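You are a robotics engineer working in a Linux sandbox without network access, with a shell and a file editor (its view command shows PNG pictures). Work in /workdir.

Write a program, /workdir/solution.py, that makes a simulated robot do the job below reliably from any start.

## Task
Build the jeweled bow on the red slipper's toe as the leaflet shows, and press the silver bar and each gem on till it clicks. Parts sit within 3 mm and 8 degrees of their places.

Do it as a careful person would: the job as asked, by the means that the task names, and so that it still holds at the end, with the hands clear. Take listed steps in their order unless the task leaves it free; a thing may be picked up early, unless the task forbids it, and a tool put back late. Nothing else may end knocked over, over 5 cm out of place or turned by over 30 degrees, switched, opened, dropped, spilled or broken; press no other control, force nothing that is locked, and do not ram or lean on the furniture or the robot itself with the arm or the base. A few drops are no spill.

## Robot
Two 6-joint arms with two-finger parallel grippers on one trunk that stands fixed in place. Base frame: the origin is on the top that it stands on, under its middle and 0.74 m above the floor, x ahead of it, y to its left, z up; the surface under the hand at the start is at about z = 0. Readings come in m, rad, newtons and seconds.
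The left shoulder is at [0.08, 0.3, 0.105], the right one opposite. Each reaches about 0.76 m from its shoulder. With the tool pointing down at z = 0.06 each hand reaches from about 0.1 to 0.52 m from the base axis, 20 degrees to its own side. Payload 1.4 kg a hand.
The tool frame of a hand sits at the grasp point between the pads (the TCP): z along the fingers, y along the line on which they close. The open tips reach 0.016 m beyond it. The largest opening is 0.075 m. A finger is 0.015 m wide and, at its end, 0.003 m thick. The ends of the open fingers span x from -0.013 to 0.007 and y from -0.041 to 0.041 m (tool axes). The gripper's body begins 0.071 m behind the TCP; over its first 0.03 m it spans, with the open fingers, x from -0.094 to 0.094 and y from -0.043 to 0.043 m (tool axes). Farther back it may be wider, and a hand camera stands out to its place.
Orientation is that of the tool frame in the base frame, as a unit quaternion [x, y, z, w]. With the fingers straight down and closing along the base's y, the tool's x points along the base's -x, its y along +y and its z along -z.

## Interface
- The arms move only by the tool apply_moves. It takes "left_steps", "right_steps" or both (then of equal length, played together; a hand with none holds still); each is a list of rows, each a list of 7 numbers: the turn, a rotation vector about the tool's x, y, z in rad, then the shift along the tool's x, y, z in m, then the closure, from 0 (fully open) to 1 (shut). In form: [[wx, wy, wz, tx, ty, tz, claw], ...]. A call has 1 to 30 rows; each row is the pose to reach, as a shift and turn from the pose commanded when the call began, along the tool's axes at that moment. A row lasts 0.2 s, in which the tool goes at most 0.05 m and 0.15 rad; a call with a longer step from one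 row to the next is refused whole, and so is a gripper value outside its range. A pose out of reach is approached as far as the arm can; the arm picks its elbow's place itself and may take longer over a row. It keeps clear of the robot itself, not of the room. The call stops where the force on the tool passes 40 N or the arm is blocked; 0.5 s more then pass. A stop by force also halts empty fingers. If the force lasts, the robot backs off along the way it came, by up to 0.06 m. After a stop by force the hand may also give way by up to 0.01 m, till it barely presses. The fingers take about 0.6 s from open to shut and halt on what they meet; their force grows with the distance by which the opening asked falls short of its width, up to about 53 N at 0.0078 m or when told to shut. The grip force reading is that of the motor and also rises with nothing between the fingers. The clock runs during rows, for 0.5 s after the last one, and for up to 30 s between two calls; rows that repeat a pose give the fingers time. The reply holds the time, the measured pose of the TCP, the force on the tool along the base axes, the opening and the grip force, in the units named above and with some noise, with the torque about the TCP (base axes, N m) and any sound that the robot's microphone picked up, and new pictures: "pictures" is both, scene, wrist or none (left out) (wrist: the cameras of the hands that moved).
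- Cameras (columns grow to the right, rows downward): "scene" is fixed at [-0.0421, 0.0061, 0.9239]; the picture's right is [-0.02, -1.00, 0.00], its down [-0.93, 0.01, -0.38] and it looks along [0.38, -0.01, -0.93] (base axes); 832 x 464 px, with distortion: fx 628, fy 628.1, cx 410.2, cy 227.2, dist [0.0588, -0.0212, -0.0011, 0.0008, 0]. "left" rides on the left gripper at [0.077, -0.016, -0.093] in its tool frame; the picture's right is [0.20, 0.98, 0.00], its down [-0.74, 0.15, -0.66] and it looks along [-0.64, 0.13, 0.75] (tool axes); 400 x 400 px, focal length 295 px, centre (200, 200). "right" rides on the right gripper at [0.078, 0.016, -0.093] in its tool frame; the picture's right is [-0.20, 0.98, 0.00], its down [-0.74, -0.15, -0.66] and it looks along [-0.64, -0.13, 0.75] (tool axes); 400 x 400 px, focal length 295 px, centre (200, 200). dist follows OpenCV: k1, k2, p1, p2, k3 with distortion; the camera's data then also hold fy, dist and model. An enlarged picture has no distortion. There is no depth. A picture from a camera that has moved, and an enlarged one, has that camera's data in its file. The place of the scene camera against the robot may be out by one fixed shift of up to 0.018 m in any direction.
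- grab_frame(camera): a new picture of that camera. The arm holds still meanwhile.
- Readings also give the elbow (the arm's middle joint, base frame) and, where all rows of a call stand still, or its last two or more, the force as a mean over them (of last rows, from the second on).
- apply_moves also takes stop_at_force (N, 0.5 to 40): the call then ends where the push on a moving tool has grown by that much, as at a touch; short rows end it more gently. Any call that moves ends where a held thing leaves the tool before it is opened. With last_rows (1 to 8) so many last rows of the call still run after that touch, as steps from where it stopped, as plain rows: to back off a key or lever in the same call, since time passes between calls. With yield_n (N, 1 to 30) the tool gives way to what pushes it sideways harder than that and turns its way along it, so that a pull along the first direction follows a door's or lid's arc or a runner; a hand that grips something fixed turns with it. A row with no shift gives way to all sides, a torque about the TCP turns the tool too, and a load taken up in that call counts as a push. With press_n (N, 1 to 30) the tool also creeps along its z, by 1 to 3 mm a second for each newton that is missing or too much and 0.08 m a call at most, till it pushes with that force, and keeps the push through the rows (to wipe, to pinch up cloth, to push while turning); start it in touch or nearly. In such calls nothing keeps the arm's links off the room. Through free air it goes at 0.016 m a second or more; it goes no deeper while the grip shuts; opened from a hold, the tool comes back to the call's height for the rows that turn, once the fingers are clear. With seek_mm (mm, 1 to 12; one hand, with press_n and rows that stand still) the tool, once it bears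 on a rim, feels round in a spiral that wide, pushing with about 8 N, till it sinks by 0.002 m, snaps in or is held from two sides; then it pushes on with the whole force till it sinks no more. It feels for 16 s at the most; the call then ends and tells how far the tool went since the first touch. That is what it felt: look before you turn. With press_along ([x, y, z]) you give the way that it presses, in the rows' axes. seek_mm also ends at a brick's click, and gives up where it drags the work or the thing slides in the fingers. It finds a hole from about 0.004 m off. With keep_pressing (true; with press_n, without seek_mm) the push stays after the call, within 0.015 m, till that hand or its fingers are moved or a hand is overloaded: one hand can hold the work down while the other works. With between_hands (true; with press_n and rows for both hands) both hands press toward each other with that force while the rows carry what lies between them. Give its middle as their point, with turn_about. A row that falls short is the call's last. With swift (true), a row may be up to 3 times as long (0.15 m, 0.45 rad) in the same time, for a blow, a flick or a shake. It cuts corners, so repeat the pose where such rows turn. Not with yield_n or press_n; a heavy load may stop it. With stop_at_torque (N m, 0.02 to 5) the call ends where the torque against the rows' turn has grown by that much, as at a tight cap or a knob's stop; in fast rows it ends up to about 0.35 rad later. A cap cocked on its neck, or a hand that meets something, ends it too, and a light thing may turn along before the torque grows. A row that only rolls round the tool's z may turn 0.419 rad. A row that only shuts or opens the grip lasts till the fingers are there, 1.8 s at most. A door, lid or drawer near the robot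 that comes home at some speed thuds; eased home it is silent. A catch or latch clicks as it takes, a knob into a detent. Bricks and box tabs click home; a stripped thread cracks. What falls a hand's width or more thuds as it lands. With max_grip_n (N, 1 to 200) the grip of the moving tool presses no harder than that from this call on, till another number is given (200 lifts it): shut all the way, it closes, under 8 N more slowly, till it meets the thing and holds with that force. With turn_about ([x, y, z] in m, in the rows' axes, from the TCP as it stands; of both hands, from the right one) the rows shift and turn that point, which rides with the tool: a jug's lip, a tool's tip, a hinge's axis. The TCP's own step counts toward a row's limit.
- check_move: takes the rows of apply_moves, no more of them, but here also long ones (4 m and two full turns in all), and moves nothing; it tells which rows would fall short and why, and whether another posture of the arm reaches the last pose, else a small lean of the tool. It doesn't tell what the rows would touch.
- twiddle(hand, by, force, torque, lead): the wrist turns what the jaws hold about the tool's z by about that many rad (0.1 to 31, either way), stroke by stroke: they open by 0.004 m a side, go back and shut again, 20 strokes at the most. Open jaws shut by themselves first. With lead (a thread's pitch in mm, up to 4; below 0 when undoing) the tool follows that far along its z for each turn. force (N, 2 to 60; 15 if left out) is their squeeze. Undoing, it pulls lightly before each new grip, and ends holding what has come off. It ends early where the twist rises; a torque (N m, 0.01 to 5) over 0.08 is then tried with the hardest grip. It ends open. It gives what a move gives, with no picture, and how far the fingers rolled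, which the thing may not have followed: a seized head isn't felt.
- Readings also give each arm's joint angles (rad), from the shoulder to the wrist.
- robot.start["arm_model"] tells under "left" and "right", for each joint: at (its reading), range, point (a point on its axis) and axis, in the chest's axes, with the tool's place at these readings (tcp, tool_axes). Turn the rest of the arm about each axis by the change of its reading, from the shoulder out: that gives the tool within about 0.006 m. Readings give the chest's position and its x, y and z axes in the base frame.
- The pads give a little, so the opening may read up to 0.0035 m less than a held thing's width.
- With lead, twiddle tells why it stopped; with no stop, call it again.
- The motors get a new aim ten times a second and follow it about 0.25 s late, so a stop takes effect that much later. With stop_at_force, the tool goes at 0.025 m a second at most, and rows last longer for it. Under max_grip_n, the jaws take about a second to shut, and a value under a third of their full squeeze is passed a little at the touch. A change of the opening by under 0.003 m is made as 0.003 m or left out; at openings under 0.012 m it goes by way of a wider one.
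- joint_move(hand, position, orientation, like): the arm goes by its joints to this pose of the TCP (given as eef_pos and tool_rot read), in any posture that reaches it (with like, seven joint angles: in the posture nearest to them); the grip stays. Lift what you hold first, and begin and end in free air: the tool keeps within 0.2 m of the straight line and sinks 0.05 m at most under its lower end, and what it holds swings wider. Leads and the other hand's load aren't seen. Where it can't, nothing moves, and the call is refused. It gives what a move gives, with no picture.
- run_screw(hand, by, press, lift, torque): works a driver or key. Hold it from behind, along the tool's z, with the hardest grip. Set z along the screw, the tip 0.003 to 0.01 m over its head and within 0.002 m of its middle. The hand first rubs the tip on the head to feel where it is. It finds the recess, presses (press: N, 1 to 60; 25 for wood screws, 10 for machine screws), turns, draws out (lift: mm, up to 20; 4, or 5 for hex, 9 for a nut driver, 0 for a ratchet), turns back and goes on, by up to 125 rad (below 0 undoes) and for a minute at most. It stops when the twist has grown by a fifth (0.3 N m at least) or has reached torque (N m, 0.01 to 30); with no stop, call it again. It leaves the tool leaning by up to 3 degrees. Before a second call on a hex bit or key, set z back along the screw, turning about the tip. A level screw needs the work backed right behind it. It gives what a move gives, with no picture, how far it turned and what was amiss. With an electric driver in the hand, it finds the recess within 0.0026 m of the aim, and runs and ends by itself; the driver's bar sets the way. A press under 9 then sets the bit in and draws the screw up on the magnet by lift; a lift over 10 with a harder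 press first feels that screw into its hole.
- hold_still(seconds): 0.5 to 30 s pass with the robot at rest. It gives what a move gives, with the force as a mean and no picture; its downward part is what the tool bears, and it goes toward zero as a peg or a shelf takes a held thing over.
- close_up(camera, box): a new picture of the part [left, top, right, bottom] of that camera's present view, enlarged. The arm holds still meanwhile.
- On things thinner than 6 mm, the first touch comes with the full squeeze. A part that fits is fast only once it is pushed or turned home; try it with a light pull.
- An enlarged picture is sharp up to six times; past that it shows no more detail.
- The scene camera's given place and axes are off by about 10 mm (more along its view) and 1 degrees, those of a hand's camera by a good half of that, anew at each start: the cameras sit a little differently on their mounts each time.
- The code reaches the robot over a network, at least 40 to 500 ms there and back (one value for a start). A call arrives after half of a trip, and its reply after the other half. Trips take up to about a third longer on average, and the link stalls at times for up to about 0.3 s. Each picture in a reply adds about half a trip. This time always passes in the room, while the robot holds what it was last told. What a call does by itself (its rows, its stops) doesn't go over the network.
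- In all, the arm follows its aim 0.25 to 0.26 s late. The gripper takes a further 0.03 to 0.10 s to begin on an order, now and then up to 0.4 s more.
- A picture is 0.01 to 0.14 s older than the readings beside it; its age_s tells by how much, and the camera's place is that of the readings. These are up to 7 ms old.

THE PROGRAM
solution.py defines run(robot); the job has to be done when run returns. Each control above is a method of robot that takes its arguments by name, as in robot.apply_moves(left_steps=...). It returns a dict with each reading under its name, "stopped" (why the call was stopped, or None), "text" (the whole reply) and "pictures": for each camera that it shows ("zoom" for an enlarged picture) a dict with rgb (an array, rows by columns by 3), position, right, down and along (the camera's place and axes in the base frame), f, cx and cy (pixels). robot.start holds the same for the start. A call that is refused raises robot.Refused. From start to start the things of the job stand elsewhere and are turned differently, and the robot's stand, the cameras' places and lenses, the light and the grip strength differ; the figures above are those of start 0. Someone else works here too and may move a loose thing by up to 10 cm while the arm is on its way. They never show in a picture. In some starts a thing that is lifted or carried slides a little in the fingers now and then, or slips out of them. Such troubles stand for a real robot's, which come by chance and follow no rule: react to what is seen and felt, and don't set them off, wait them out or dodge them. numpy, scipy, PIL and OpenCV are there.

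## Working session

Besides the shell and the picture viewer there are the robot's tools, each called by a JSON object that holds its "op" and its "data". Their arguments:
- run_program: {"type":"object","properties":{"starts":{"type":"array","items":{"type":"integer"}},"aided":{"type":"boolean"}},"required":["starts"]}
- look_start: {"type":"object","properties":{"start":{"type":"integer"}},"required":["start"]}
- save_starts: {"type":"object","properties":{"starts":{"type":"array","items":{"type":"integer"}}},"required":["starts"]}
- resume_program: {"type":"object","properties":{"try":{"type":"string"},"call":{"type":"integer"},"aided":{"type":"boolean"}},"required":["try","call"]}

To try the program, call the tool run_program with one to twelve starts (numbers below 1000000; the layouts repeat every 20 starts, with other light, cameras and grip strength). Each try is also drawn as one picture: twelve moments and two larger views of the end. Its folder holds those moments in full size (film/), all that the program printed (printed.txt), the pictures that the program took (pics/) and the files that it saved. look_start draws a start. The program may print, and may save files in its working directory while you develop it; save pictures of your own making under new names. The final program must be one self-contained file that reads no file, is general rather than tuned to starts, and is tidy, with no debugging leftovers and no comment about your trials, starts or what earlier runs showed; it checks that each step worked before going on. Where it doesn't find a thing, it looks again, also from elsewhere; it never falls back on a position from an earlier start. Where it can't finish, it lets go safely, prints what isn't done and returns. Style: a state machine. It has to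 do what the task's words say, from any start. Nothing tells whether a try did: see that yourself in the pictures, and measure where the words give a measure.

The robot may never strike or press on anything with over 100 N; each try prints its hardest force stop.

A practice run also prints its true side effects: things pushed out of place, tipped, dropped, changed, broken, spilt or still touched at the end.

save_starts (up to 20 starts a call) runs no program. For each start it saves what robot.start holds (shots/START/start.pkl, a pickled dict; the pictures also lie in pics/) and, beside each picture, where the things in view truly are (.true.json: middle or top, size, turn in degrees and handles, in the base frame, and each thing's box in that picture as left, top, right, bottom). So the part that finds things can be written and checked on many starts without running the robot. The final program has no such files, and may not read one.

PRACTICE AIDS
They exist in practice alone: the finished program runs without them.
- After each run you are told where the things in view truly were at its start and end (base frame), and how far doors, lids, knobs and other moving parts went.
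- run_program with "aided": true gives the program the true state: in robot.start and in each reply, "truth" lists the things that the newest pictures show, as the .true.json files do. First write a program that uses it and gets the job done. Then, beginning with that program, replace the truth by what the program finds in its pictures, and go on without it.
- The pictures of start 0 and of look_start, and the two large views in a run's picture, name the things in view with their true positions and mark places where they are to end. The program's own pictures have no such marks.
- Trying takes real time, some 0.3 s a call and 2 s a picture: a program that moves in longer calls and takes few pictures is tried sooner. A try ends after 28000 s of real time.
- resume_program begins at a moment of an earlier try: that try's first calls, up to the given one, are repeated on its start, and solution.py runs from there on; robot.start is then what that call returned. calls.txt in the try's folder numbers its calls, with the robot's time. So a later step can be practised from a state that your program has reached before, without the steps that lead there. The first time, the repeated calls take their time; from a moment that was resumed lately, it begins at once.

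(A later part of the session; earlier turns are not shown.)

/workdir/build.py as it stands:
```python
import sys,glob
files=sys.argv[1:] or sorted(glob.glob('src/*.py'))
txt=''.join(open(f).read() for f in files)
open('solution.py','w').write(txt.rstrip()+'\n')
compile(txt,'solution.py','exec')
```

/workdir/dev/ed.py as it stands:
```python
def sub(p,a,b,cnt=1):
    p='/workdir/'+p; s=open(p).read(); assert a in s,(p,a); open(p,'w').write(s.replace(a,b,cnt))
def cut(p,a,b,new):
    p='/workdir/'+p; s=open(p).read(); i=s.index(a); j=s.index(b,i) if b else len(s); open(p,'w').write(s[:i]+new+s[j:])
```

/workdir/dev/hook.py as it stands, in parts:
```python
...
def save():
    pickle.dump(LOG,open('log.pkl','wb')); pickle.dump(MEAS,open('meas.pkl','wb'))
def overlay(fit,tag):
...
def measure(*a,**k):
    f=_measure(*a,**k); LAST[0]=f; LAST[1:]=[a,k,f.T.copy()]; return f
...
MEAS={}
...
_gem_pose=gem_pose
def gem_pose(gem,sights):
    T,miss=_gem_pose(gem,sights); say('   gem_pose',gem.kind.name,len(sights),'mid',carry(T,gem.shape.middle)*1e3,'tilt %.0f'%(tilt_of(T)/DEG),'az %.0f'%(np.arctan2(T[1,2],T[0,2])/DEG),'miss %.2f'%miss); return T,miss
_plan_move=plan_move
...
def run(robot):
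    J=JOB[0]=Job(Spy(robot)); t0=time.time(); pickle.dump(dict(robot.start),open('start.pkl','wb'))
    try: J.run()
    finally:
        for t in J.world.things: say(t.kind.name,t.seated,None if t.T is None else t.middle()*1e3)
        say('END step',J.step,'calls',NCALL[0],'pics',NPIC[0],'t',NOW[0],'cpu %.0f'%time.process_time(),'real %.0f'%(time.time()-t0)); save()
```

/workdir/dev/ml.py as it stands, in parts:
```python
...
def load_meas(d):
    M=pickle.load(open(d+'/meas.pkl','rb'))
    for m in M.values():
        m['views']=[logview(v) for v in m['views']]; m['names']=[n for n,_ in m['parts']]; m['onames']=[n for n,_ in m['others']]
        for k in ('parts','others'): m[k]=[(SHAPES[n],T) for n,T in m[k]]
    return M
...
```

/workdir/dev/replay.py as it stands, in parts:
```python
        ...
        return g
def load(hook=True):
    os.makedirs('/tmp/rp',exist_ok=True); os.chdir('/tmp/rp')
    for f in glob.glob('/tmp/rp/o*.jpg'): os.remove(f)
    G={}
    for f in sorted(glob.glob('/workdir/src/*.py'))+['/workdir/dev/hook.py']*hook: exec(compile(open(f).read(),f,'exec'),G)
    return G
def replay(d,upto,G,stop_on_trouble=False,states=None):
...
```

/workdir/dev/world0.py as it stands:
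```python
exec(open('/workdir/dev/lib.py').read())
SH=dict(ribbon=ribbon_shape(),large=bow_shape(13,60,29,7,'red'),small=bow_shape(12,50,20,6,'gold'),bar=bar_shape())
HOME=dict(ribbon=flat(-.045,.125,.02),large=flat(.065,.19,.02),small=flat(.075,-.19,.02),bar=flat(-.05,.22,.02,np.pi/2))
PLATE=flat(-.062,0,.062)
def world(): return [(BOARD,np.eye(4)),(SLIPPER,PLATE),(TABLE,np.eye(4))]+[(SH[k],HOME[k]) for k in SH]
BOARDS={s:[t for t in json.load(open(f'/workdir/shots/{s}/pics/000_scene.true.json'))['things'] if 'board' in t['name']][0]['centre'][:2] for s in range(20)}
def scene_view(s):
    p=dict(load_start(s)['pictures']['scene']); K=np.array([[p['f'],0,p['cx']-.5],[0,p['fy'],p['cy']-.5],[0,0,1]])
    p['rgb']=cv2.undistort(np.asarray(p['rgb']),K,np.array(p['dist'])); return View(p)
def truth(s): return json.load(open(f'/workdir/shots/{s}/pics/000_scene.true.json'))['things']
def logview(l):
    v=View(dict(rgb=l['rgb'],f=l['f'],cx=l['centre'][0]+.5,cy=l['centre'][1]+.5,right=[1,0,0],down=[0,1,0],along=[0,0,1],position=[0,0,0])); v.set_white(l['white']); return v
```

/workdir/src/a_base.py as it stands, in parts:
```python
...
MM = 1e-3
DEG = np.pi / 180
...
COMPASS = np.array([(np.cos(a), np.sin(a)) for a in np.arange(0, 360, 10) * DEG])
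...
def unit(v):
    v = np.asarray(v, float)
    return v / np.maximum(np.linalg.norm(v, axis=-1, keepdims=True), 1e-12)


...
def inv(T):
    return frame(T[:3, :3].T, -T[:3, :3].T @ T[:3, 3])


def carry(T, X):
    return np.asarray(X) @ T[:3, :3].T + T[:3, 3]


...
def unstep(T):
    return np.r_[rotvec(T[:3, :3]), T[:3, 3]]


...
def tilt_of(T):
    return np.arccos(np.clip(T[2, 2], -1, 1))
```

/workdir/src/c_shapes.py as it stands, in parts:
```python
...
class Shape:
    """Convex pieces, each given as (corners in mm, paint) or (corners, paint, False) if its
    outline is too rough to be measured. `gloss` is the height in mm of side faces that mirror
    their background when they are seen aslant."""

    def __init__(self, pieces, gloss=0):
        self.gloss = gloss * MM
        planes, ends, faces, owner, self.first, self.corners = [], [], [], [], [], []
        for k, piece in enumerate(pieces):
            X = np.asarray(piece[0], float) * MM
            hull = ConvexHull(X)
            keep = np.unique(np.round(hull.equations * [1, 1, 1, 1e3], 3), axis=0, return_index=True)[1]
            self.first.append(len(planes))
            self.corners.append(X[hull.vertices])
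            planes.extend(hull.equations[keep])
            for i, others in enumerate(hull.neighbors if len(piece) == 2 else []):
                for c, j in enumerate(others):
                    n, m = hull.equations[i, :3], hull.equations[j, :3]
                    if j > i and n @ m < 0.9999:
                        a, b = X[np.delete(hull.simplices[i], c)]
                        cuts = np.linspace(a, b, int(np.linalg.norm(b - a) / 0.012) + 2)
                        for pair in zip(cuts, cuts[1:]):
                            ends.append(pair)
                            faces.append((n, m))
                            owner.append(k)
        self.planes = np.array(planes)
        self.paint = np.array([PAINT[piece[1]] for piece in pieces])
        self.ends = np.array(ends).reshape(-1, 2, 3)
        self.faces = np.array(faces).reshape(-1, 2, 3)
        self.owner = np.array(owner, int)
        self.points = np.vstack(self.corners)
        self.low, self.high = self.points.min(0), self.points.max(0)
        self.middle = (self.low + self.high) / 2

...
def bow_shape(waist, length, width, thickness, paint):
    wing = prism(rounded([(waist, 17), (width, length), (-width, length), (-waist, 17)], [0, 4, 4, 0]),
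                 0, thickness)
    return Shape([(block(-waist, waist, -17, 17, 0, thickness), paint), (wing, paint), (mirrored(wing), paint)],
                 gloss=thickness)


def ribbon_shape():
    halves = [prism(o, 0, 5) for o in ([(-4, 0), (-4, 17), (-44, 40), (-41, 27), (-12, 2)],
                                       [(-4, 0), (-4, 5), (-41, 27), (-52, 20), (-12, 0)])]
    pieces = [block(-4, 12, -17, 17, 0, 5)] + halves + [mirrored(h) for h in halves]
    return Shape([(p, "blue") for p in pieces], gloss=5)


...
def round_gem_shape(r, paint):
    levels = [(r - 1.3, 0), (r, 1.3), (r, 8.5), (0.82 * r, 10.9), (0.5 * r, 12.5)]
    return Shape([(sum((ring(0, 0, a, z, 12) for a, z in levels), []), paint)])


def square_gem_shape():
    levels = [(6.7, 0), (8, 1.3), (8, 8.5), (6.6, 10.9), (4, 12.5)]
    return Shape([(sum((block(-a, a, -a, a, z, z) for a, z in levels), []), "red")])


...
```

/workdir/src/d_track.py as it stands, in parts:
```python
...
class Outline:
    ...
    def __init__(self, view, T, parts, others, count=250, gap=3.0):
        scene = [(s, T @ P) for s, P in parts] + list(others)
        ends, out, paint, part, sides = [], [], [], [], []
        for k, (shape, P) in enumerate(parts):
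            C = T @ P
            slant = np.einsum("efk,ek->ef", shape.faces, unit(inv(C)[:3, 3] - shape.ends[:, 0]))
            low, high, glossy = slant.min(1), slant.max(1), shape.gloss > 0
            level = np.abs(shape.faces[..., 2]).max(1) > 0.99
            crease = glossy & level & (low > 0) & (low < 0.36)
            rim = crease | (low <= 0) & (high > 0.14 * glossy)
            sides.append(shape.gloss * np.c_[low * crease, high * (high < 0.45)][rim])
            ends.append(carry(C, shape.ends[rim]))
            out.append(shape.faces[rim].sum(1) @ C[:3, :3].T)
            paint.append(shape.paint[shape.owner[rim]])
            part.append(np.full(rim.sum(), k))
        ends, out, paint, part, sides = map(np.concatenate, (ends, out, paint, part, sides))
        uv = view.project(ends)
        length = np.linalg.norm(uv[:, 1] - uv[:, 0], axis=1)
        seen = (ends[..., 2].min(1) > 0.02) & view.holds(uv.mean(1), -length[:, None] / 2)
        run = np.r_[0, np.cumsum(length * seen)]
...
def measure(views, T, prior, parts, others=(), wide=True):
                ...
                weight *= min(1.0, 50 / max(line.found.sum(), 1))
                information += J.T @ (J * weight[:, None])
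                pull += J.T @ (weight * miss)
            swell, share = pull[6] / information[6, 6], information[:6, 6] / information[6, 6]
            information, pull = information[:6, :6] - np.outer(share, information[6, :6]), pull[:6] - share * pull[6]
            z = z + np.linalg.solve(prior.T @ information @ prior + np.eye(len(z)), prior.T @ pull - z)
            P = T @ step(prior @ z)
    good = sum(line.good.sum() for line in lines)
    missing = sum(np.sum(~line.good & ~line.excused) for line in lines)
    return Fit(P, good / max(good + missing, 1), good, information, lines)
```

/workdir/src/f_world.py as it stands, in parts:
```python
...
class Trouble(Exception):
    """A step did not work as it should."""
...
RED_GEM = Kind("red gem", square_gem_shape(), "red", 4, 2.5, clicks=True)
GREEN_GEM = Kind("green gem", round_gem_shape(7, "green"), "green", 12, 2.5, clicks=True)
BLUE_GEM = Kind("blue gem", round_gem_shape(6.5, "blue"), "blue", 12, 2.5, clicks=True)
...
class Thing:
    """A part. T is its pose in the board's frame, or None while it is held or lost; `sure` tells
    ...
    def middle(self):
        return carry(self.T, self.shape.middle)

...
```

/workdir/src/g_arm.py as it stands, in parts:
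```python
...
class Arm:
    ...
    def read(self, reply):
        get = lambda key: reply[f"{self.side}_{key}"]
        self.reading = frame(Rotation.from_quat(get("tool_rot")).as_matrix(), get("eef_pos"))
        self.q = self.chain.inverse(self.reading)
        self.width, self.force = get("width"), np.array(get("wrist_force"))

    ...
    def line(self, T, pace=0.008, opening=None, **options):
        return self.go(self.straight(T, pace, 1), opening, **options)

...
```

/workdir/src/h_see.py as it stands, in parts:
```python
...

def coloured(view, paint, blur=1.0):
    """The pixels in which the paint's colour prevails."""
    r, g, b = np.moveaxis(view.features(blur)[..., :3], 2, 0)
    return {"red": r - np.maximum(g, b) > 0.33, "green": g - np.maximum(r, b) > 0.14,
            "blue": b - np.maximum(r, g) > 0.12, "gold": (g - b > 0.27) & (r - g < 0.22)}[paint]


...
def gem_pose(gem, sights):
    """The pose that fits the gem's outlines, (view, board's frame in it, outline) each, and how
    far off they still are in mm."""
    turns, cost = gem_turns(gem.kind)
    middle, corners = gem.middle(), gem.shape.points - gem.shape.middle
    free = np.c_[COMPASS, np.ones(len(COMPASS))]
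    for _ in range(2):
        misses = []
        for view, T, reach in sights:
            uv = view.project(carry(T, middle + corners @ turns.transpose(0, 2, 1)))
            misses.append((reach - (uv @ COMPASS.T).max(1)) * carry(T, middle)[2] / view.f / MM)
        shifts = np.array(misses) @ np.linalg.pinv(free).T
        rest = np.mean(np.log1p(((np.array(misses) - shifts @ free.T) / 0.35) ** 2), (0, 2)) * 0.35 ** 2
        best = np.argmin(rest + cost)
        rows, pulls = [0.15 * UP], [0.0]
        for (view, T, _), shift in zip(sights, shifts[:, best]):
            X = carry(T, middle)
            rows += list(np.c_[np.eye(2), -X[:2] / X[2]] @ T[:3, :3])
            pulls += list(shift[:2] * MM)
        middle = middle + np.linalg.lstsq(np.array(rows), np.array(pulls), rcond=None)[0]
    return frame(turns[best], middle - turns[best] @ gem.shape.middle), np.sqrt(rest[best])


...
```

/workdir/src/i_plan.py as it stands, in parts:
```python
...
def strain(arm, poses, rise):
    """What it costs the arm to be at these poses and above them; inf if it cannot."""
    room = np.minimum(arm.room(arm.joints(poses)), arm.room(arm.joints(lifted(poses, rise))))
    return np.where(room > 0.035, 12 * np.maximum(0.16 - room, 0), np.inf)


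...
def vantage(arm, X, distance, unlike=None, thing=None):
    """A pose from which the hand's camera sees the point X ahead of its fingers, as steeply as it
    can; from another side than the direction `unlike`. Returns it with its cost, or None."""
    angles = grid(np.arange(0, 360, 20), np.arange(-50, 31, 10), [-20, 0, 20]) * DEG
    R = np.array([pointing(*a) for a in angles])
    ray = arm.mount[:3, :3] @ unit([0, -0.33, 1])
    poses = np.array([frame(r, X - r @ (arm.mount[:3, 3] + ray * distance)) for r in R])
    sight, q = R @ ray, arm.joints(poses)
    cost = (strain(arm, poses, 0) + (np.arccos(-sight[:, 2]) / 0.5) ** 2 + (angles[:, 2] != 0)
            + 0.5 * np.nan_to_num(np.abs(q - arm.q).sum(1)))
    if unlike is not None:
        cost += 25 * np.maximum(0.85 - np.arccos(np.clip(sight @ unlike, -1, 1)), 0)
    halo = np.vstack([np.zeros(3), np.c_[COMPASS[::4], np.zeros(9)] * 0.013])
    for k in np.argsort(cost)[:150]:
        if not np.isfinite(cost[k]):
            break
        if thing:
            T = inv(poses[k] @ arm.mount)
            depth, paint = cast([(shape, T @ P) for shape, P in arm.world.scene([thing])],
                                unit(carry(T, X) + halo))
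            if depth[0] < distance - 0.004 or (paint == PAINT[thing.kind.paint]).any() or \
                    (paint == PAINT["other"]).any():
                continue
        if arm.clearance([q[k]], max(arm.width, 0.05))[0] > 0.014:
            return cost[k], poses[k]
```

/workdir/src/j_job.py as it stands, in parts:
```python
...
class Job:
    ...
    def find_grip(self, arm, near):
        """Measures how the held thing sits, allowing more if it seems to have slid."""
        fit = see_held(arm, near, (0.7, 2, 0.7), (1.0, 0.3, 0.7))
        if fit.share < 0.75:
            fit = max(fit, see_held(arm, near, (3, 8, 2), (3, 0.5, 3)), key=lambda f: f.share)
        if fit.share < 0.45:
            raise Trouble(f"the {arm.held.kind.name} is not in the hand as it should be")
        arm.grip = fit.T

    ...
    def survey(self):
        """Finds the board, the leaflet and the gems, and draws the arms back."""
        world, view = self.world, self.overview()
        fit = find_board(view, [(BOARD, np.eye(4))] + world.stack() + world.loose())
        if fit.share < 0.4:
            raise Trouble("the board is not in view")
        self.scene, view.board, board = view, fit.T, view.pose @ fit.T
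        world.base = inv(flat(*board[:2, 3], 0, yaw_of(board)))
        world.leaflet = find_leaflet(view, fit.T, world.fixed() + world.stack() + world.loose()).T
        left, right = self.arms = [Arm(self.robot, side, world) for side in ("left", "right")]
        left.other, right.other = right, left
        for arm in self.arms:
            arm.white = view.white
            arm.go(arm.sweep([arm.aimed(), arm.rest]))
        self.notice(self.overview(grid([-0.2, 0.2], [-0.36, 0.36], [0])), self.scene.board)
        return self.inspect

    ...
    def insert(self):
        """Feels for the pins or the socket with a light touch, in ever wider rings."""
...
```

View /workdir/v.png

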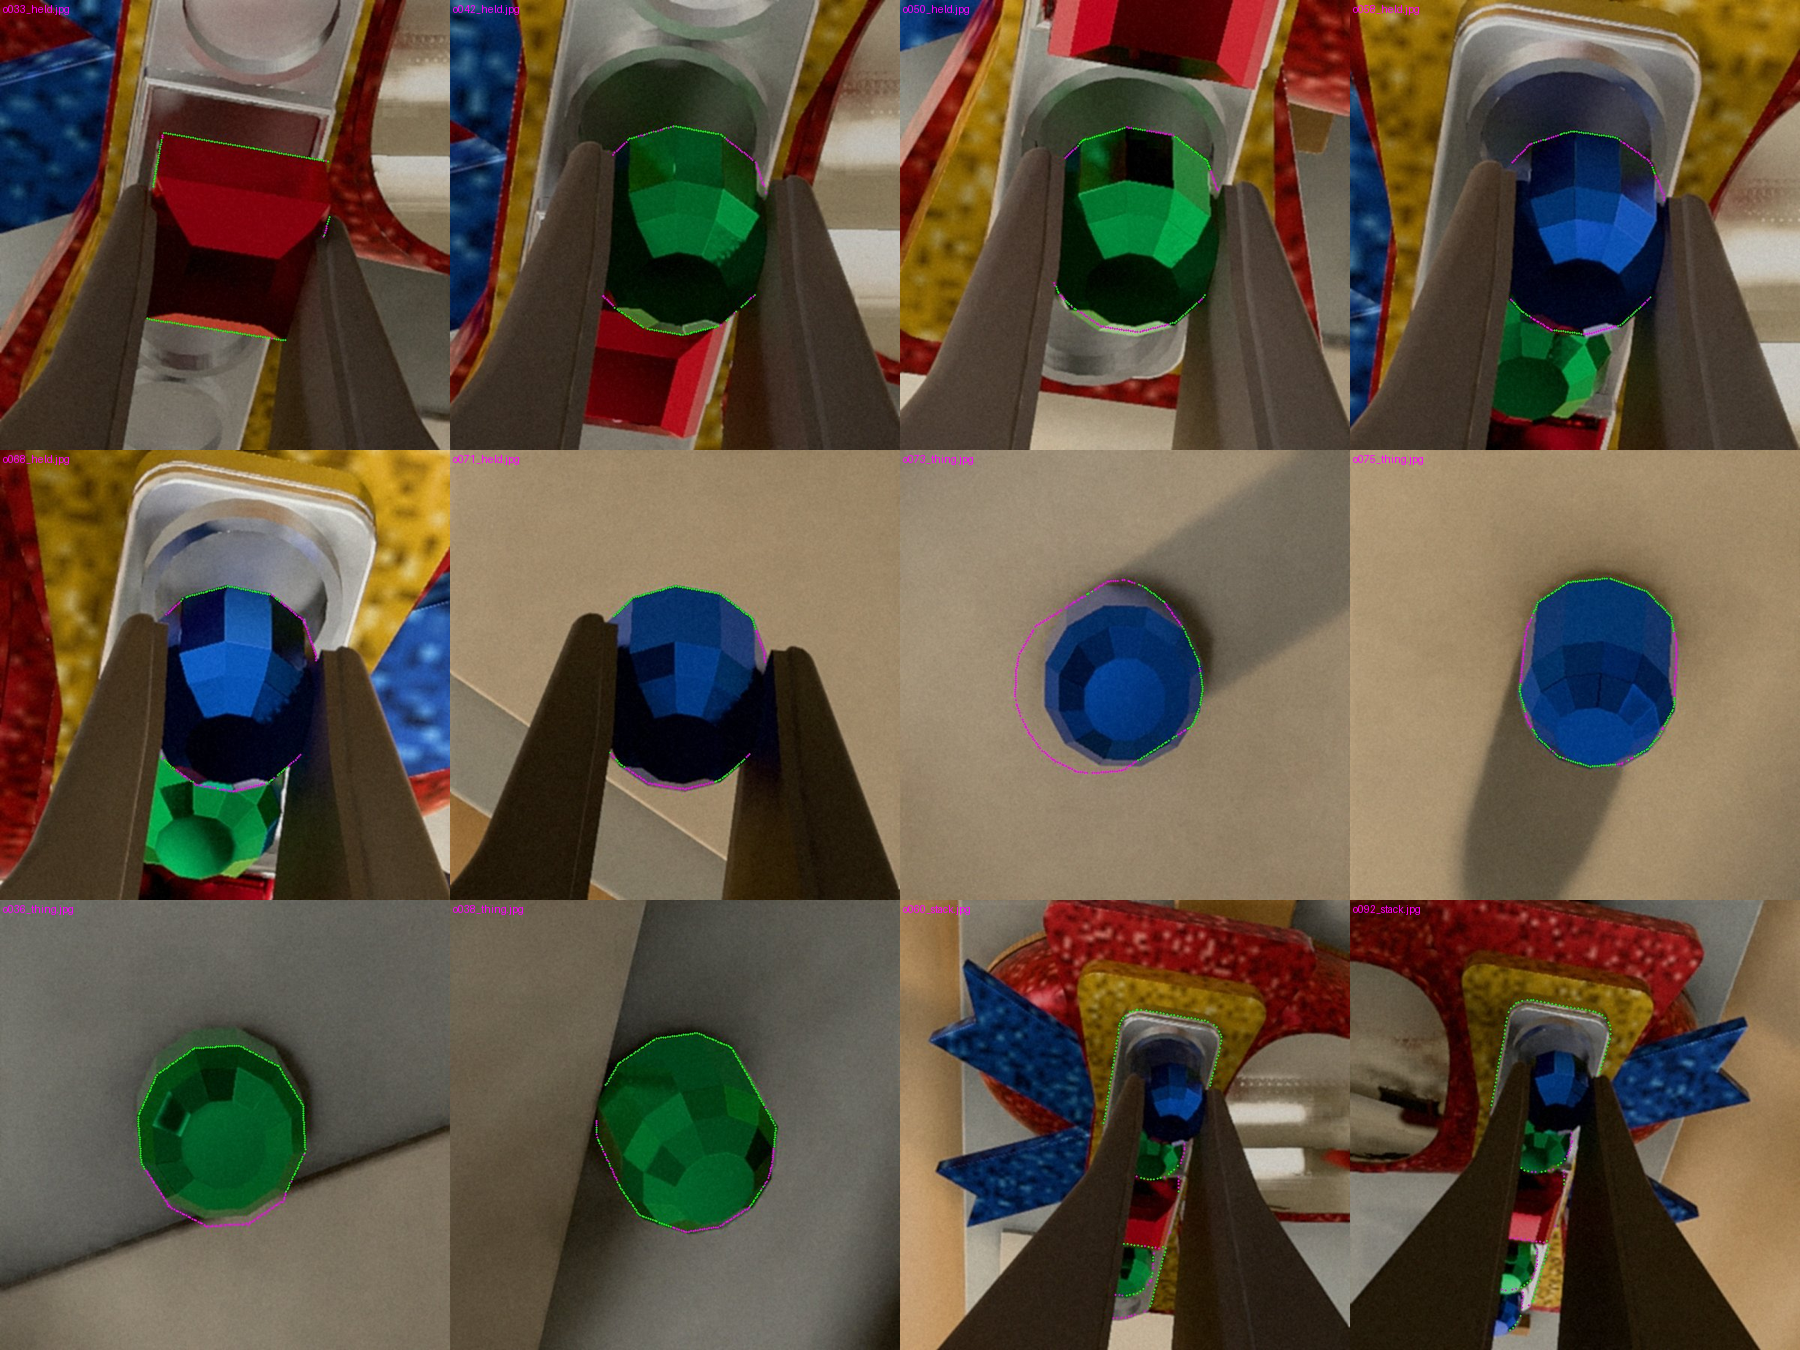

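```bash
cd /workdir && cat dev/ml.py && cat > dev/t13.py <<'EOF'
# re-run logged measurements with present sources
import sys
exec(open('/workdir/dev/ml.py').read())
M=load_meas(sys.argv[1]); tags=sys.argv[2].split(',')
for n,m in M.items():
    if m['tag'] in tags:
        f=measure(m['views'],m['T'],m['prior'],m['parts'],m['others'],**m['k'])
        d=unstep(inv(m['out'])@f.T); c=m['parts'][0][0].middle
        print(n,m['tag'],[k for k,v in SH.items() if v is m['parts'][0][0]][0][:7],'%.2f %d'%(f.share,f.points),((carry(f.T,c)-carry(m['out'],c))*1e3).round(2),end=' | ' if n%2 else '\n')
EOF
grep -n "SH\b\|def " dev/ml.py | head
```

```text
# re-run logged measurements
exec(open('/workdir/dev/world0.py').read())
np.set_printoptions(precision=2)
SHAPES=dict(BOARD=BOARD,TABLE=TABLE,SLIPPER=SLIPPER,LEAFLET=LEAFLET,PALM=PALM,F0=FINGERS[0],F1=FINGERS[1],RIBBON=RIBBON.shape,LARGE_BOW=LARGE_BOW.shape,SMALL_BOW=SMALL_BOW.shape,BAR=BAR.shape,RED_GEM=RED_GEM.shape,GREEN_GEM=GREEN_GEM.shape,BLUE_GEM=BLUE_GEM.shape)
def load_meas(d):
    M=pickle.load(open(d+'/meas.pkl','rb'))
    for m in M.values():
        m['views']=[logview(v) for v in m['views']]; m['names']=[n for n,_ in m['parts']]; m['onames']=[n for n,_ in m['others']]
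        for k in ('parts','others'): m[k]=[(SHAPES[n],T) for n,T in m[k]]
    return M
def dv(A,B): return np.r_[(A[:3,3]-B[:3,3])*1e3,rotvec(A[:3,:3]@B[:3,:3].T)/DEG]
def alone(m,name,prior):
    k=m['names'].index(name); s,P=m['parts'][k]; T=m['out']@P
    others=m['others']+[(s2,m['out']@P2) for j,(s2,P2) in enumerate(m['parts']) if j!=k]
    f=measure(m['views'],T,prior,[(s,np.eye(4))],others); return f,dv(inv(m['out'])@f.T,P)
5:def load_meas(d):
11:def dv(A,B): return np.r_[(A[:3,3]-B[:3,3])*1e3,rotvec(A[:3,:3]@B[:3,:3].T)/DEG]
12:def alone(m,name,prior):
```

```bash
cd /workdir && cat > dev/t13.py <<'EOF'
# re-run logged measurements with present sources
import sys
exec(open('/workdir/dev/ml.py').read())
M=load_meas(sys.argv[1]); tags=sys.argv[2].split(','); out=[]
for n,m in M.items():
    if m['tag'] in tags:
        f=measure(m['views'],m['T'],m['prior'],m['parts'],m['others'],**m['k'])
        c=m['parts'][0][0].middle
        out.append('%d %s %s %.2f %d %.1f'%(n,m['tag'],m['names'][0][:7],f.share,f.points,np.linalg.norm(carry(f.T,c)-carry(m['out'],c))*1e3))
print(' | '.join(out))
EOF
python3 dev/t13.py runs/017_start9 held,thing,stack
python3 - <<'EOF'
exec(open('/workdir/dev/ed.py').read())
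sub('src/c_shapes.py','''outline is too rough to be measured. `gloss` is the height in mm of side faces that mirror
    their background when they are seen aslant."""

    def __init__(self, pieces, gloss=0):
        self.gloss = gloss * MM
        planes, ends, faces, owner, self.first, self.corners = [], [], [], [], [], []''','''outline is too rough to be measured. Glossy faces mirror their background when seen aslant."""

    def __init__(self, pieces, glossy=False):
        self.glossy = glossy
        planes, ends, faces, spans, owner, self.first, self.corners = [], [], [], [], [], [], []''')
sub('src/c_shapes.py','''                        for pair in zip(cuts, cuts[1:]):
                            ends.append(pair)
''','''                        on = np.abs(X @ hull.equations[[i, j], :3].T + hull.equations[[i, j], 3]) < 1e-6
                        away = np.linalg.norm(np.cross(X - a, unit(b - a)), axis=1)
                        for pair in zip(cuts, cuts[1:]):
                            ends.append(pair)
                            spans.append((on * away[:, None]).max(0))
''')
sub('src/c_shapes.py',"        self.owner =","        self.spans = np.array(spans).reshape(-1, 2)\n        self.owner =")
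sub('src/c_shapes.py',"gloss=thickness)","glossy=True)")
sub('src/c_shapes.py',"gloss=5)","glossy=True)")
sub('src/c_shapes.py',"for a, z in levels), []), paint)])","for a, z in levels), []), paint)], glossy=True)")
sub('src/c_shapes.py','for a, z in levels), []), "red")])','for a, z in levels), []), "red")], glossy=True)')
cut('src/d_track.py',"            low, high, glossy =","            ends.append(carry(C","""            low, high = slant.min(1), slant.max(1)
            crease = shape.glossy & (low > 0) & (low < 0.36) & (high > 0.36)
            rim = crease | (low <= 0) & (high > 0.14 * shape.glossy)
            spans = np.take_along_axis(shape.spans, slant.argsort(1), 1)
            sides.append((spans * np.c_[low * crease, high * (high < 0.45) * shape.glossy])[rim])
""")
EOF
echo; python3 dev/t13.py runs/017_start9 held,thing,stack
```

```text
4 stack SLIPPER 0.96 237 0.0 | 6 thing RIBBON 0.85 157 0.0 | 8 held RIBBON 0.93 165 0.0 | 10 stack RIBBON 0.86 133 0.0 | 12 thing LARGE_B 0.98 239 0.0 | 14 held LARGE_B 0.93 168 0.0 | 16 stack LARGE_B 0.98 213 0.0 | 18 thing SMALL_B 1.00 237 0.0 | 20 held SMALL_B 0.91 157 0.0 | 22 stack SMALL_B 0.85 170 0.0 | 24 thing BAR 0.80 200 0.0 | 26 held BAR 0.93 186 0.0 | 27 stack SMALL_B 0.86 130 0.0 | 29 thing RED_GEM 1.00 249 0.0 | 31 thing RED_GEM 0.81 202 0.0 | 33 held RED_GEM 0.95 163 0.0 | 34 stack BAR 0.93 206 0.0 | 36 thing GREEN_G 0.66 164 0.0 | 38 thing GREEN_G 0.69 171 0.0 | 40 thing GREEN_G 0.82 122 0.0 | 42 held GREEN_G 0.61 94 0.0 | 43 held GREEN_G 0.67 103 0.0 | 44 stack BAR 0.90 159 0.0 | 46 thing GREEN_G 0.80 199 0.0 | 48 thing GREEN_G 0.72 179 0.0 | 50 held GREEN_G 0.48 82 0.0 | 51 held GREEN_G 0.48 82 0.0 | 52 stack BAR 0.80 192 0.0 | 54 thing BLUE_GE 0.80 195 0.0 | 56 thing BLUE_GE 0.83 207 0.0 | 58 held BLUE_GE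 0.46 75 0.0 | 59 held BLUE_GE 0.46 75 0.0 | 60 stack BAR 0.79 126 0.0 | 62 thing BLUE_GE 0.76 159 0.0 | 64 thing BLUE_GE 0.85 213 0.0 | 66 thing BLUE_GE 0.81 203 0.0 | 68 held BLUE_GE 0.41 66 0.0 | 69 held BLUE_GE 0.35 62 0.0 | 71 held BLUE_GE 0.61 101 0.0 | 73 thing BLUE_GE 0.33 82 0.0 | 75 thing BLUE_GE 0.68 170 0.0 | 77 thing BLUE_GE 0.81 202 0.0 | 79 held BLUE_GE 0.41 65 0.0 | 80 held BLUE_GE 0.43 74 0.0 | 82 held BLUE_GE 0.62 99 0.0 | 84 thing BLUE_GE 0.73 155 0.0 | 86 thing BLUE_GE 0.69 172 0.0 | 88 thing BLUE_GE 0.81 202 0.0 | 90 held BLUE_GE 0.48 77 0.0 | 91 held BLUE_GE 0.48 78 0.0 | 92 stack BAR 0.70 104 0.0

4 stack SLIPPER 0.96 237 0.0 | 6 thing RIBBON 0.85 160 0.0 | 8 held RIBBON 0.93 162 0.1 | 10 stack RIBBON 0.86 133 0.0 | 12 thing LARGE_B 0.98 239 0.0 | 14 held LARGE_B 0.93 165 0.0 | 16 stack LARGE_B 0.97 211 0.0 | 18 thing SMALL_B 1.00 237 0.0 | 20 held SMALL_B 0.90 158 0.2 | 22 stack SMALL_B 0.83 164 0.0 | 24 thing BAR 0.80 200 0.0 | 26 held BAR 0.93 186 0.0 | 27 stack SMALL_B 0.85 128 0.0 | 29 thing RED_GEM 1.00 250 0.2 | 31 thing RED_GEM 1.00 242 0.0 | 33 held RED_GEM 1.00 231 0.3 | 34 stack BAR 0.93 206 0.0 | 36 thing GREEN_G 0.99 150 0.1 | 38 thing GREEN_G 1.00 142 0.1 | 40 thing GREEN_G 1.00 125 0.0 | 42 held GREEN_G 0.89 105 0.1 | 43 held GREEN_G 0.96 114 0.5 | 44 stack BAR 0.94 151 0.0 | 46 thing GREEN_G 1.00 199 0.0 | 48 thing GREEN_G 1.00 229 0.0 | 50 held GREEN_G 0.91 145 0.1 | 51 held GREEN_G 0.91 146 0.3 | 52 stack BAR 0.87 199 0.3 | 54 thing BLUE_GE 1.00 197 0.0 | 56 thing BLUE_GE 1.00 195 0.0 | 58 held BLUE_GE 0.88 76 0.5 | 59 held BLUE_GE 0.92 89 0.7 | 60 stack BAR 0.74 115 0.0 | 62 thing BLUE_GE 1.00 196 0.2 | 64 thing BLUE_GE 1.00 228 0.0 | 66 thing BLUE_GE 1.00 199 0.0 | 68 held BLUE_GE 1.00 102 0.0 | 69 held BLUE_GE 1.00 105 5.0 | 71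 held BLUE_GE 1.00 152 0.1 | 73 thing BLUE_GE 1.00 75 0.6 | 75 thing BLUE_GE 1.00 208 0.2 | 77 thing BLUE_GE 1.00 209 0.0 | 79 held BLUE_GE 1.00 87 0.1 | 80 held BLUE_GE 1.00 82 0.5 | 82 held BLUE_GE 1.00 147 0.0 | 84 thing BLUE_GE 1.00 195 0.2 | 86 thing BLUE_GE 1.00 209 0.2 | 88 thing BLUE_GE 1.00 219 0.0 | 90 held BLUE_GE 0.99 91 0.2 | 91 held BLUE_GE 0.97 84 0.4 | 92 stack BAR 0.71 102 0.0
```

```bash
cd /workdir && python3 - <<'EOF'
exec(open('/workdir/dev/ed.py').read())
sub('src/d_track.py',"missing = sum(np.sum(~line.good & ~line.excused) for line in lines)","missing = sum(np.sum(~line.good * (1 - 0.75 * line.excused)) for line in lines)")
sub('src/h_see.py',"""    free = np.c_[COMPASS, np.ones(len(COMPASS))]
""","""    free, planes = np.c_[COMPASS, np.ones(len(COMPASS))], gem.shape.planes
    corners_of = np.abs(planes[:, :3] @ gem.shape.points.T + planes[:, 3:]) < 1e-6
""")
sub('src/h_see.py',"""            misses.append((reach - (uv @ COMPASS.T).max(1)) * carry""","""            shown = (unit(inv(T)[:3, 3] - middle) @ turns @ planes[:, :3].T > GRAZING) @ corners_of
            misses.append((reach - (uv @ COMPASS.T - 1e3 * ~shown[..., None]).max(1)) * carry""")
sub('src/h_see.py',"def coloured(","GRAZING = 0.25\n\n\ndef coloured(")
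sub('dev/hook.py',"    T,miss=_gem_pose(gem,sights);","    SIGHTS.append(dict(n=NCALL[0],kind=gem.kind.name,T=gem.T,sights=[(dict(f=v.f,centre=v.centre,rgb=v.rgb.astype(np.uint8),white=v.white),T,r) for v,T,r in sights]))\n    T,miss=_gem_pose(gem,sights);")
sub('dev/hook.py',"MEAS={}\n","MEAS={}; SIGHTS=[]\n")
sub('dev/hook.py',"pickle.dump(MEAS,open('meas.pkl','wb'))","pickle.dump(MEAS,open('meas.pkl','wb')); pickle.dump(SIGHTS,open('sights.pkl','wb'))")
sub('dev/replay.py',"def load(hook=True):","def load(hook=True,src='src'):")
sub('dev/replay.py',"glob.glob('/workdir/src/*.py')","glob.glob('/workdir/'+src+'/*.py')")
sub('dev/hook.py',"pickle.dump(dict(robot.start),open('start.pkl','wb'))","pickle.dump(dict(robot.start),open('start.pkl','wb'))")
EOF
cat > dev/t12.py <<'EOF'
import sys; sys.path.insert(0,'/workdir/dev')
from replay import *
G=load(src='keep/src_017')
J=replay('runs/017_start9',999,G)
pickle.dump(G['SIGHTS'],open('/workdir/runs/017_start9/sights.pkl','wb')); print(len(G['SIGHTS']))
EOF
python3 dev/t12.py
cat > dev/t14.py <<'EOF'
# gem_pose on logged sights
import sys
exec(open('/workdir/dev/ml.py').read())
KINDS={k.name:k for k in (RED_GEM,GREEN_GEM,BLUE_GEM)}
for d in sys.argv[1:]:
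  for s in pickle.load(open(d+'/sights.pkl','rb')):
    g=Thing(KINDS[s['kind']],s['T']); S=[(logview(v),T,r) for v,T,r in s['sights']]
    e=unit(inv(S[-1][1])[:3,3]-g.middle()); print(s['n'],s['kind'][:5],len(S),'view %2.0f'%(np.arccos(e[2])/DEG),end=': ')
    for GRAZING in (-1,0.12,0.2,0.28,0.35):
        T,miss=gem_pose(g,S); print('%3.0f %.2f'%(tilt_of(T)/DEG,miss),end=' | ')
    print()
EOF
python3 dev/t14.py runs/017_start9
```

```text
Setback: the blue gem is not in the hand as it should be
Setback: the blue gem is not in the hand as it should be
17
76 red g 1 view  6:   0 0.14 |   0 0.13 |   0 0.13 |   0 0.13 |   0 0.13 | 
78 red g 2 view 30:   0 0.12 |   0 0.11 |   0 0.11 |   0 0.11 |   0 0.13 | 
94 green 1 view 13:  15 0.08 |   7 0.09 | 158 0.08 |   0 0.08 | 180 0.06 | 
97 green 2 view 40:   0 0.17 |   7 0.11 |   7 0.13 |   0 0.09 |   0 0.15 | 
115 green 1 view  2:   0 0.04 |   0 0.04 |   0 0.04 |   0 0.04 |   0 0.04 | 
117 green 2 view 29:   0 0.06 |   0 0.06 |   0 0.05 |   0 0.06 |   0 0.10 | 
133 blue  1 view 22:   0 0.07 |   0 0.05 |   0 0.04 |   0 0.11 | 150 0.13 | 
135 blue  2 view 30:   0 0.07 |   0 0.06 |   0 0.04 |   0 0.10 |   0 0.18 | 
152 blue  1 view 13:  15 0.07 |   7 0.08 | 157 0.06 | 180 0.04 | 180 0.04 | 
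155 blue  2 view 43:   0 0.16 |   0 0.16 |   8 0.09 |   0 0.09 |   0 0.13 | 
157 blue  3 view 30:   0 0.14 |   0 0.14 |   0 0.16 |   0 0.08 |   0 0.14 | 
173 blue  1 view 14:  68 0.17 |  68 0.17 |  68 0.17 | 180 0.20 | 180 0.20 | 
176 blue  2 view 43:   0 0.18 |   0 0.18 |   0 0.18 |   0 0.17 |   0 0.18 | 
178 blue  3 view 31:   0 0.15 |   0 0.15 |   0 0.15 |   0 0.14 |   0 0.16 | 
194 blue  1 view 14:  15 0.09 |   8 0.11 |  23 0.10 | 180 0.07 | 180 0.07 | 
197 blue  2 view 43:   0 0.18 |   0 0.18 |   8 0.11 |   0 0.10 |   0 0.10 | 
199 blue  3 view 30:   0 0.15 |   0 0.16 |   0 0.17 |   0 0.08 |   0 0.11 | 
```

```bash
cd /workdir && python3 - <<'EOF'
exec(open('/workdir/dev/ed.py').read())
sub('src/h_see.py',"GRAZING = 0.25","GRAZING = 0.28")
sub('src/i_plan.py',"""    cost = (strain(arm, poses, 0) + (np.arccos(-sight[:, 2]) / 0.5) ** 2 + (angles[:, 2] != 0)
            + 0.5 * np.nan_to_num(np.abs(q - arm.q).sum(1)))
""","""    slant = np.arccos(-sight[:, 2])
    cost = (strain(arm, poses, 0) + ((slant - 0.62) / 0.15 if thing else slant / 0.5) ** 2 + (angles[:, 2] != 0)
            + 0.5 * np.nan_to_num(np.abs(q - arm.q).sum(1)))
""")
sub('src/i_plan.py','''sees the point X ahead of its fingers, as steeply as it
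    can; from another side than the direction `unlike`. Returns it with its cost, or None."""''','''sees the point X ahead of its fingers: steeply, or aslant
    if a thing lies there; from another side than the direction `unlike`. Returns it with its cost, or None."""''')
sub('src/j_job.py',"if fit.share < 0.45:\n            raise Trouble(f\"the {arm.held","if fit.share < 0.4:\n            raise Trouble(f\"the {arm.held")
EOF
python3 dev/t13.py runs/017_start9 held; python3 build.py src/*.py dev/hook.py
```

```text
8 held RIBBON 0.84 162 0.1 | 14 held LARGE_B 0.84 165 0.0 | 20 held SMALL_B 0.82 158 0.2 | 26 held BAR 0.93 186 0.0 | 33 held RED_GEM 0.98 231 0.3 | 42 held GREEN_G 0.72 105 0.1 | 43 held GREEN_G 0.80 114 0.5 | 50 held GREEN_G 0.80 145 0.1 | 51 held GREEN_G 0.81 146 0.3 | 58 held BLUE_GE 0.63 76 0.5 | 59 held BLUE_GE 0.68 89 0.7 | 68 held BLUE_GE 0.74 102 0.0 | 69 held BLUE_GE 0.75 105 5.0 | 71 held BLUE_GE 0.90 152 0.1 | 79 held BLUE_GE 0.70 87 0.1 | 80 held BLUE_GE 0.72 82 0.5 | 82 held BLUE_GE 0.89 147 0.0 | 90 held BLUE_GE 0.69 91 0.2 | 91 held BLUE_GE 0.72 84 0.4
```

{"op": "run_program", "data": {"starts": [12,4], "aided": true}}

```text
start 12: the program ran to its end; ended at 183 s after 75 calls; force stops 0; side effects: none; picture: runs/018_start12/film.png
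truly, at the start (base frame, m): ribbon tail piece middle [0.245, 0.435, 0.023], turned -90.0 degrees; large bow middle [0.375, 0.5, 0.024], turned -90.0 degrees; small bow middle [0.385, 0.12, 0.023], turned -90.0 degrees; setting bar middle [0.26, 0.53, 0.024], turned 0.0 degrees; square gem middle [0.362, 0.211, 0.018], turned -93.0 degrees; round gem middle [0.219, 0.134, 0.021], turned 55.0 degrees; round gem middle [0.179, 0.075, 0.006], turned -68.0 degrees; round gem middle [0.215, 0.044, 0.018], turned 5.0 degrees; round gem middle [0.312, 0.183, 0.021], turned 132.0 degrees; flat glitter slipper middle [0.31, 0.31, 0.048], turned -90.0 degrees; bow work board middle [0.31, 0.31, 0.014], turned -90.0 degrees; bow leaflet middle [0.559, 0.264, 0.133], turned -87.0 degrees
truly, at the end (base frame, m): ribbon tail piece middle [0.228, 0.31, 0.064], turned -90.0 degrees; large bow middle [0.248, 0.31, 0.07], turned -90.0 degrees; small bow middle [0.248, 0.309, 0.077], turned -89.0 degrees; setting bar middle [0.248, 0.31, 0.085], turned -89.0 degrees; square gem middle [0.362, 0.211, 0.018], turned -93.0 degrees; round gem middle [0.219, 0.134, 0.021], turned 55.0 degrees; round gem middle [0.179, 0.075, 0.006], turned -68.0 degrees; round gem middle [0.215, 0.044, 0.018], turned 5.0 degrees; round gem middle [0.312, 0.183, 0.021], turned 132.0 degrees; flat glitter slipper middle [0.31, 0.31, 0.048], turned -90.0 degrees; bow work board middle [0.31, 0.31, 0.014], turned -90.0 degrees; bow leaflet middle [0.559, 0.264, 0.133], turned -87.0 degrees
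Setback: no camera gets near enough
Setback: no camera gets near enough
Setback: no camera gets near enough
Setback: no camera gets near enough
Setback: no camera gets near enough
Setback: no camera gets near enough
Setback: no camera gets near enough
Setback: no camera gets near enough
Setback: no camera gets near enough
Setback: no camera gets near enough
Setback: no camera gets near enough
Not done: the red gem is not fitted
Not done: the green gem is not fitted
Not done: the green gem is not fitted
Not done: the blue gem is not fitted
Not done: the blue gem is not fitted

start 4: the program ran to its end; ended at 1125 s after 490 calls; force stops 0; side effects: none; picture: runs/018_start4/film.png
truly, at the start (base frame, m): ribbon tail piece middle [0.295, 0.435, 0.023], turned -90.0 degrees; large bow middle [0.425, 0.5, 0.024], turned -90.0 degrees; small bow middle [0.435, 0.12, 0.023], turned -90.0 degrees; setting bar middle [0.31, 0.53, 0.024], turned 0.0 degrees; square gem middle [0.496, 0.146, 0.006], turned 159.0 degrees; round gem middle [0.231, 0.13, 0.006], turned 45.0 degrees; round gem middle [0.363, 0.036, 0.018], turned -132.0 degrees; round gem middle [0.421, 0.044, 0.018], turned 162.0 degrees; round gem middle [0.404, 0.39, 0.018], turned -85.0 degrees; flat glitter slipper middle [0.36, 0.31, 0.048], turned -90.0 degrees; bow work board middle [0.36, 0.31, 0.014], turned -90.0 degrees
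truly, at the end (base frame, m): ribbon tail piece middle [0.276, 0.308, 0.064], turned -89.0 degrees; large bow middle [0.296, 0.308, 0.07], turned -89.0 degrees; small bow middle [0.295, 0.308, 0.077], turned -89.0 degrees; setting bar middle [0.295, 0.307, 0.085], turned -89.0 degrees; square gem middle [0.295, 0.307, 0.092], turned -180.0 degrees; round gem middle [0.295, 0.327, 0.092], turned 135.0 degrees; round gem middle [0.296, 0.288, 0.092], turned 107.0 degrees; round gem middle [0.295, 0.344, 0.092], turned -12.0 degrees; round gem middle [0.296, 0.27, 0.092], turned 16.0 degrees; flat glitter slipper middle [0.357, 0.309, 0.048], turned -89.0 degrees; bow work board middle [0.36, 0.31, 0.014], turned -90.0 degrees
Setback: the silver bar is not in view
Setback: the green gem does not click
Setback: the blue gem does not lie in its seat
Setback: the hand did not get the blue gem
```

```bash
cd /workdir && cat > tr.sh <<'EOF'
#!/bin/bash
# tr.sh rundir fromcall tocall [keep-regex]
awk -v a=$2 -v b=$3 '/^[A-Z_]+ step/{match($0,/#[0-9]+/); n=substr($0,RSTART+1,RLENGTH-1)+0} n>=a&&n<=b' $1/trace.txt | grep -v -E "^   (${4:-travel|line|look})" | sed -e 's/  */ /g; s/\[ /[/g; s/ \]/]/g; s/ step / /; s/ t [0-9]*$//' | sed -E 's/([0-9]\.[0-9])[0-9]([] ])/\1\2/g' | cut -c1-150
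EOF
chmod +x tr.sh; grep -E "^(THINK|RECOVER|TAMP|SET_DOWN|RETRY|SEARCH|END)|!!|plan " runs/018_start4/trace.txt | sed -e 's/  */ /g' | cut -c1-120; ./tr.sh runs/018_start12 0 5;  ./tr.sh runs/018_start12 73 75 | head -5
```

```text
THINK step 0 #12 t 31
 plan left cost 0.0 tool x [-1. 0. 0.] z [ 0. 0. -1.] open 44 seat x [-1. -0. 0.] 0.0s
THINK step 1 #27 t 66
 plan left cost 0.0 tool x [-0. -1. 0.] z [ 0. 0. -1.] open 36 seat x [ 0.01 -1. 0. ] 0.0s
THINK step 2 #42 t 100
 plan left cost 0.0 tool x [-0. 1. 0.] z [ 0. 0. -1.] open 34 seat x [0. 1. 0.] 0.0s
THINK step 3 #59 t 141
 plan left cost 0.0 tool x [-1. 0. 0.] z [ 0. 0. -1.] open 30 seat x [0. 1. 0.] 0.0s
THINK step 4 #77 t 184
 plan left cost 3.8 tool x [-0.88 0.34 -0.34] z [ 0.32 -0.12 -0.94] open 26 seat x [ 0. 0.94 -0.34] 0.1s
THINK step 4 #79 t 190
 plan left cost 28.1 tool x [-0.8 0.31 -0.52] z [ 0.48 -0.2 -0.85] open 24 rest [ -31.56 -160.83 25.83] tilt 105 0.3s
THINK step 4 #81 t 192
 plan left cost 20.9 tool x [-0.87 0. -0.5 ] z [ 0.49 0.17 -0.85] open 24 rest [ -24.61 -151.89 24.61] tilt 95 0.3s
THINK step 4 #83 t 196
 plan left cost 4.5 tool x [-0.36 -0.92 -0.16] z [ 0.04 0.16 -0.99] open 22 rest [ -30.14 -154.47 16.48] tilt 5 0.3s
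SET_DOWN step 4 #88 t 208
THINK step 4 #98 t 231
 plan left cost 0.0 tool x [-0.95 -0.28 0.15] z [-0.16 -0.02 -0.99] open 26 rest [ -30. -155. 15.9] tilt 0 0.4s
SET_DOWN step 4 #103 t 242
THINK step 4 #112 t 262
 plan left cost 0.0 tool x [-0.21 0.97 -0.07] z [ 0.11 -0.04 -0.99] open 26 rest [ -30. -155. 15.9] tilt 0 0.4s
THINK step 4 #114 t 270
 plan left cost 19.4 tool x [-0.97 -0.22 -0.07] z [ 0.15 -0.37 -0.91] open 22 rest [ -30.47 -155.27 16.48] tilt 5 0.3s
THINK step 4 #116 t 276
 plan left cost 0.7 tool x [-0.95 -0.25 -0.17] z [ 0.17 0.04 -0.98] open 26 seat x [-0.98 0. -0.17] 0.1s
 !! Trouble('the silver bar is not in view')
RECOVER step 4 #125 t 294
SET_DOWN step 4 #126 t 296
THINK step 4 #133 t 310
 plan left cost 2.8 tool x [-0.24 0.91 0.34] z [-0.09 0.33 -0.94] open 26 seat x [0. 0.94 0.34] 0.1s
THINK step 4 #135 t 314
 plan left cost 0.6 tool x [-0.76 -0.18 -0.63] z [ 0.61 0.17 -0.78] open 24 rest [ -30.47 -155.27 16.48] tilt 5 0.4s
THINK step 4 #137 t 321
 plan left cost 24.4 tool x [0.74 0.2 0.64] z [ 0.62 0.16 -0.77] open 24 rest [ -33.08 -160.33 25.25] tilt 100 0.5s
SET_DOWN step 4 #143 t 340
THINK step 4 #153 t 366
 plan left cost 20.0 tool x [ 0.51 0.86 -0. ] z [-0. -0. -1.] open 24 rest [ -24.61 -158.11 24.61] tilt 95 0.4s
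SET_DOWN step 4 #158 t 380
THINK step 4 #167 t 400
 plan left cost 1.9 tool x [-0.66 0.38 -0.64] z [ 0.56 -0.32 -0.77] open 24 rest [ -31.4 -155.81 17.63] tilt 15 0.3s
SET_DOWN step 4 #172 t 414
THINK step 4 #180 t 432
 plan left cost 0.0 tool x [-0.5 0.87 0. ] z [-0. 0. -1.] open 26 seat x [0. 1. 0.] 0.1s
THINK step 5 #200 t 477
 plan left cost 2.6 tool x [0.98 0. 0.17] z [ 0.17 0. -0.98] open 24 seat x [-0. 0.98 0.17] 0.3s
RETRY step 5 #229 t 548
TAMP step 5 #256 t 603
 !! Trouble('the green gem does not click')
RECOVER step 5 #266 t 624
THINK step 5 #269 t 632
 plan left cost 0.0 tool x [ 0.01 -1. 0. ] z [-0. -0. -1.] open 24 seat x [ 0. -1. 0.] 0.3s
THINK step 6 #287 t 666
 plan left cost 0.0 tool x [-0.84 -0.55 0. ] z [-0. -0. -1.] open 24 seat x [-0. 1. 0.] 0.4s
RETRY step 6 #316 t 730
TAMP step 6 #344 t 787
THINK step 7 #354 t 806
 plan left cost 0.0 tool x [0.04 1. 0. ] z [ 0. 0. -1.] open 23 seat x [0.01 1. 0. ] 0.3s
RETRY step 7 #382 t 870
 !! Trouble('the blue gem does not lie in its seat')
RECOVER step 7 #410 t 927
THINK step 7 #414 t 939
 plan left cost 40.1 tool x [-0.76 0.08 -0.64] z [ 0.64 -0.06 -0.77] open 21 rest [ -51.4 -175.81 17.2 ] tilt 15 0.3s
 !! Trouble('the hand did not get the blue gem')
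RECOVER step 7 #418 t 957
THINK step 7 #424 t 969
 plan left cost 35.9 tool x [-0.1 -1. -0. ] z [ 0. 0. -1.] open 18 rest [ -44.59 -178.12 22.18] tilt 90 0.3s
SET_DOWN step 7 #429 t 979
THINK step 7 #438 t 1000
 plan left cost 2.4 tool x [-0.66 0.38 -0.64] z [ 0.56 -0.32 -0.77] open 21 rest [ -51.4 -175.81 17.2 ] tilt 15 0.8s
SET_DOWN step 7 #443 t 1011
THINK step 7 #451 t 1029
 plan left cost 0.0 tool x [0.49 0.87 0. ] z [ 0. 0. -1.] open 23 seat x [ 0. -1. 0.] 0.3s
THINK step 8 #471 t 1076
 plan left cost 0.0 tool x [-0.98 0.18 -0. ] z [ 0. -0. -1.] open 23 seat x [-0. -1. 0.] 0.3s
END step 9 calls 490 pics 179 t 1125.0 cpu 56 real 1938
SURVEY 0 #0
 noticed red gem [174.1 25.7 6.]
 noticed green gem [-132.3 -229.1 6.]
 noticed green gem [-92.7 -170.1 20.9]
 noticed blue gem [2.9 -131.3 17.6]
 noticed blue gem [-96.1 -263.3 17.6]
INSPECT 0 #4
 stack o004 0.9 241 plate [-61.9 -0.0 -0.0]
END 4 calls 75 pics 30 t 182.7 cpu 10 real 285
LOCATE 4 #74
 !! Trouble('no camera gets near enough')
RECOVER 4 #74
LOCATE 4 #74
 !! Trouble('no camera gets near enough')
```

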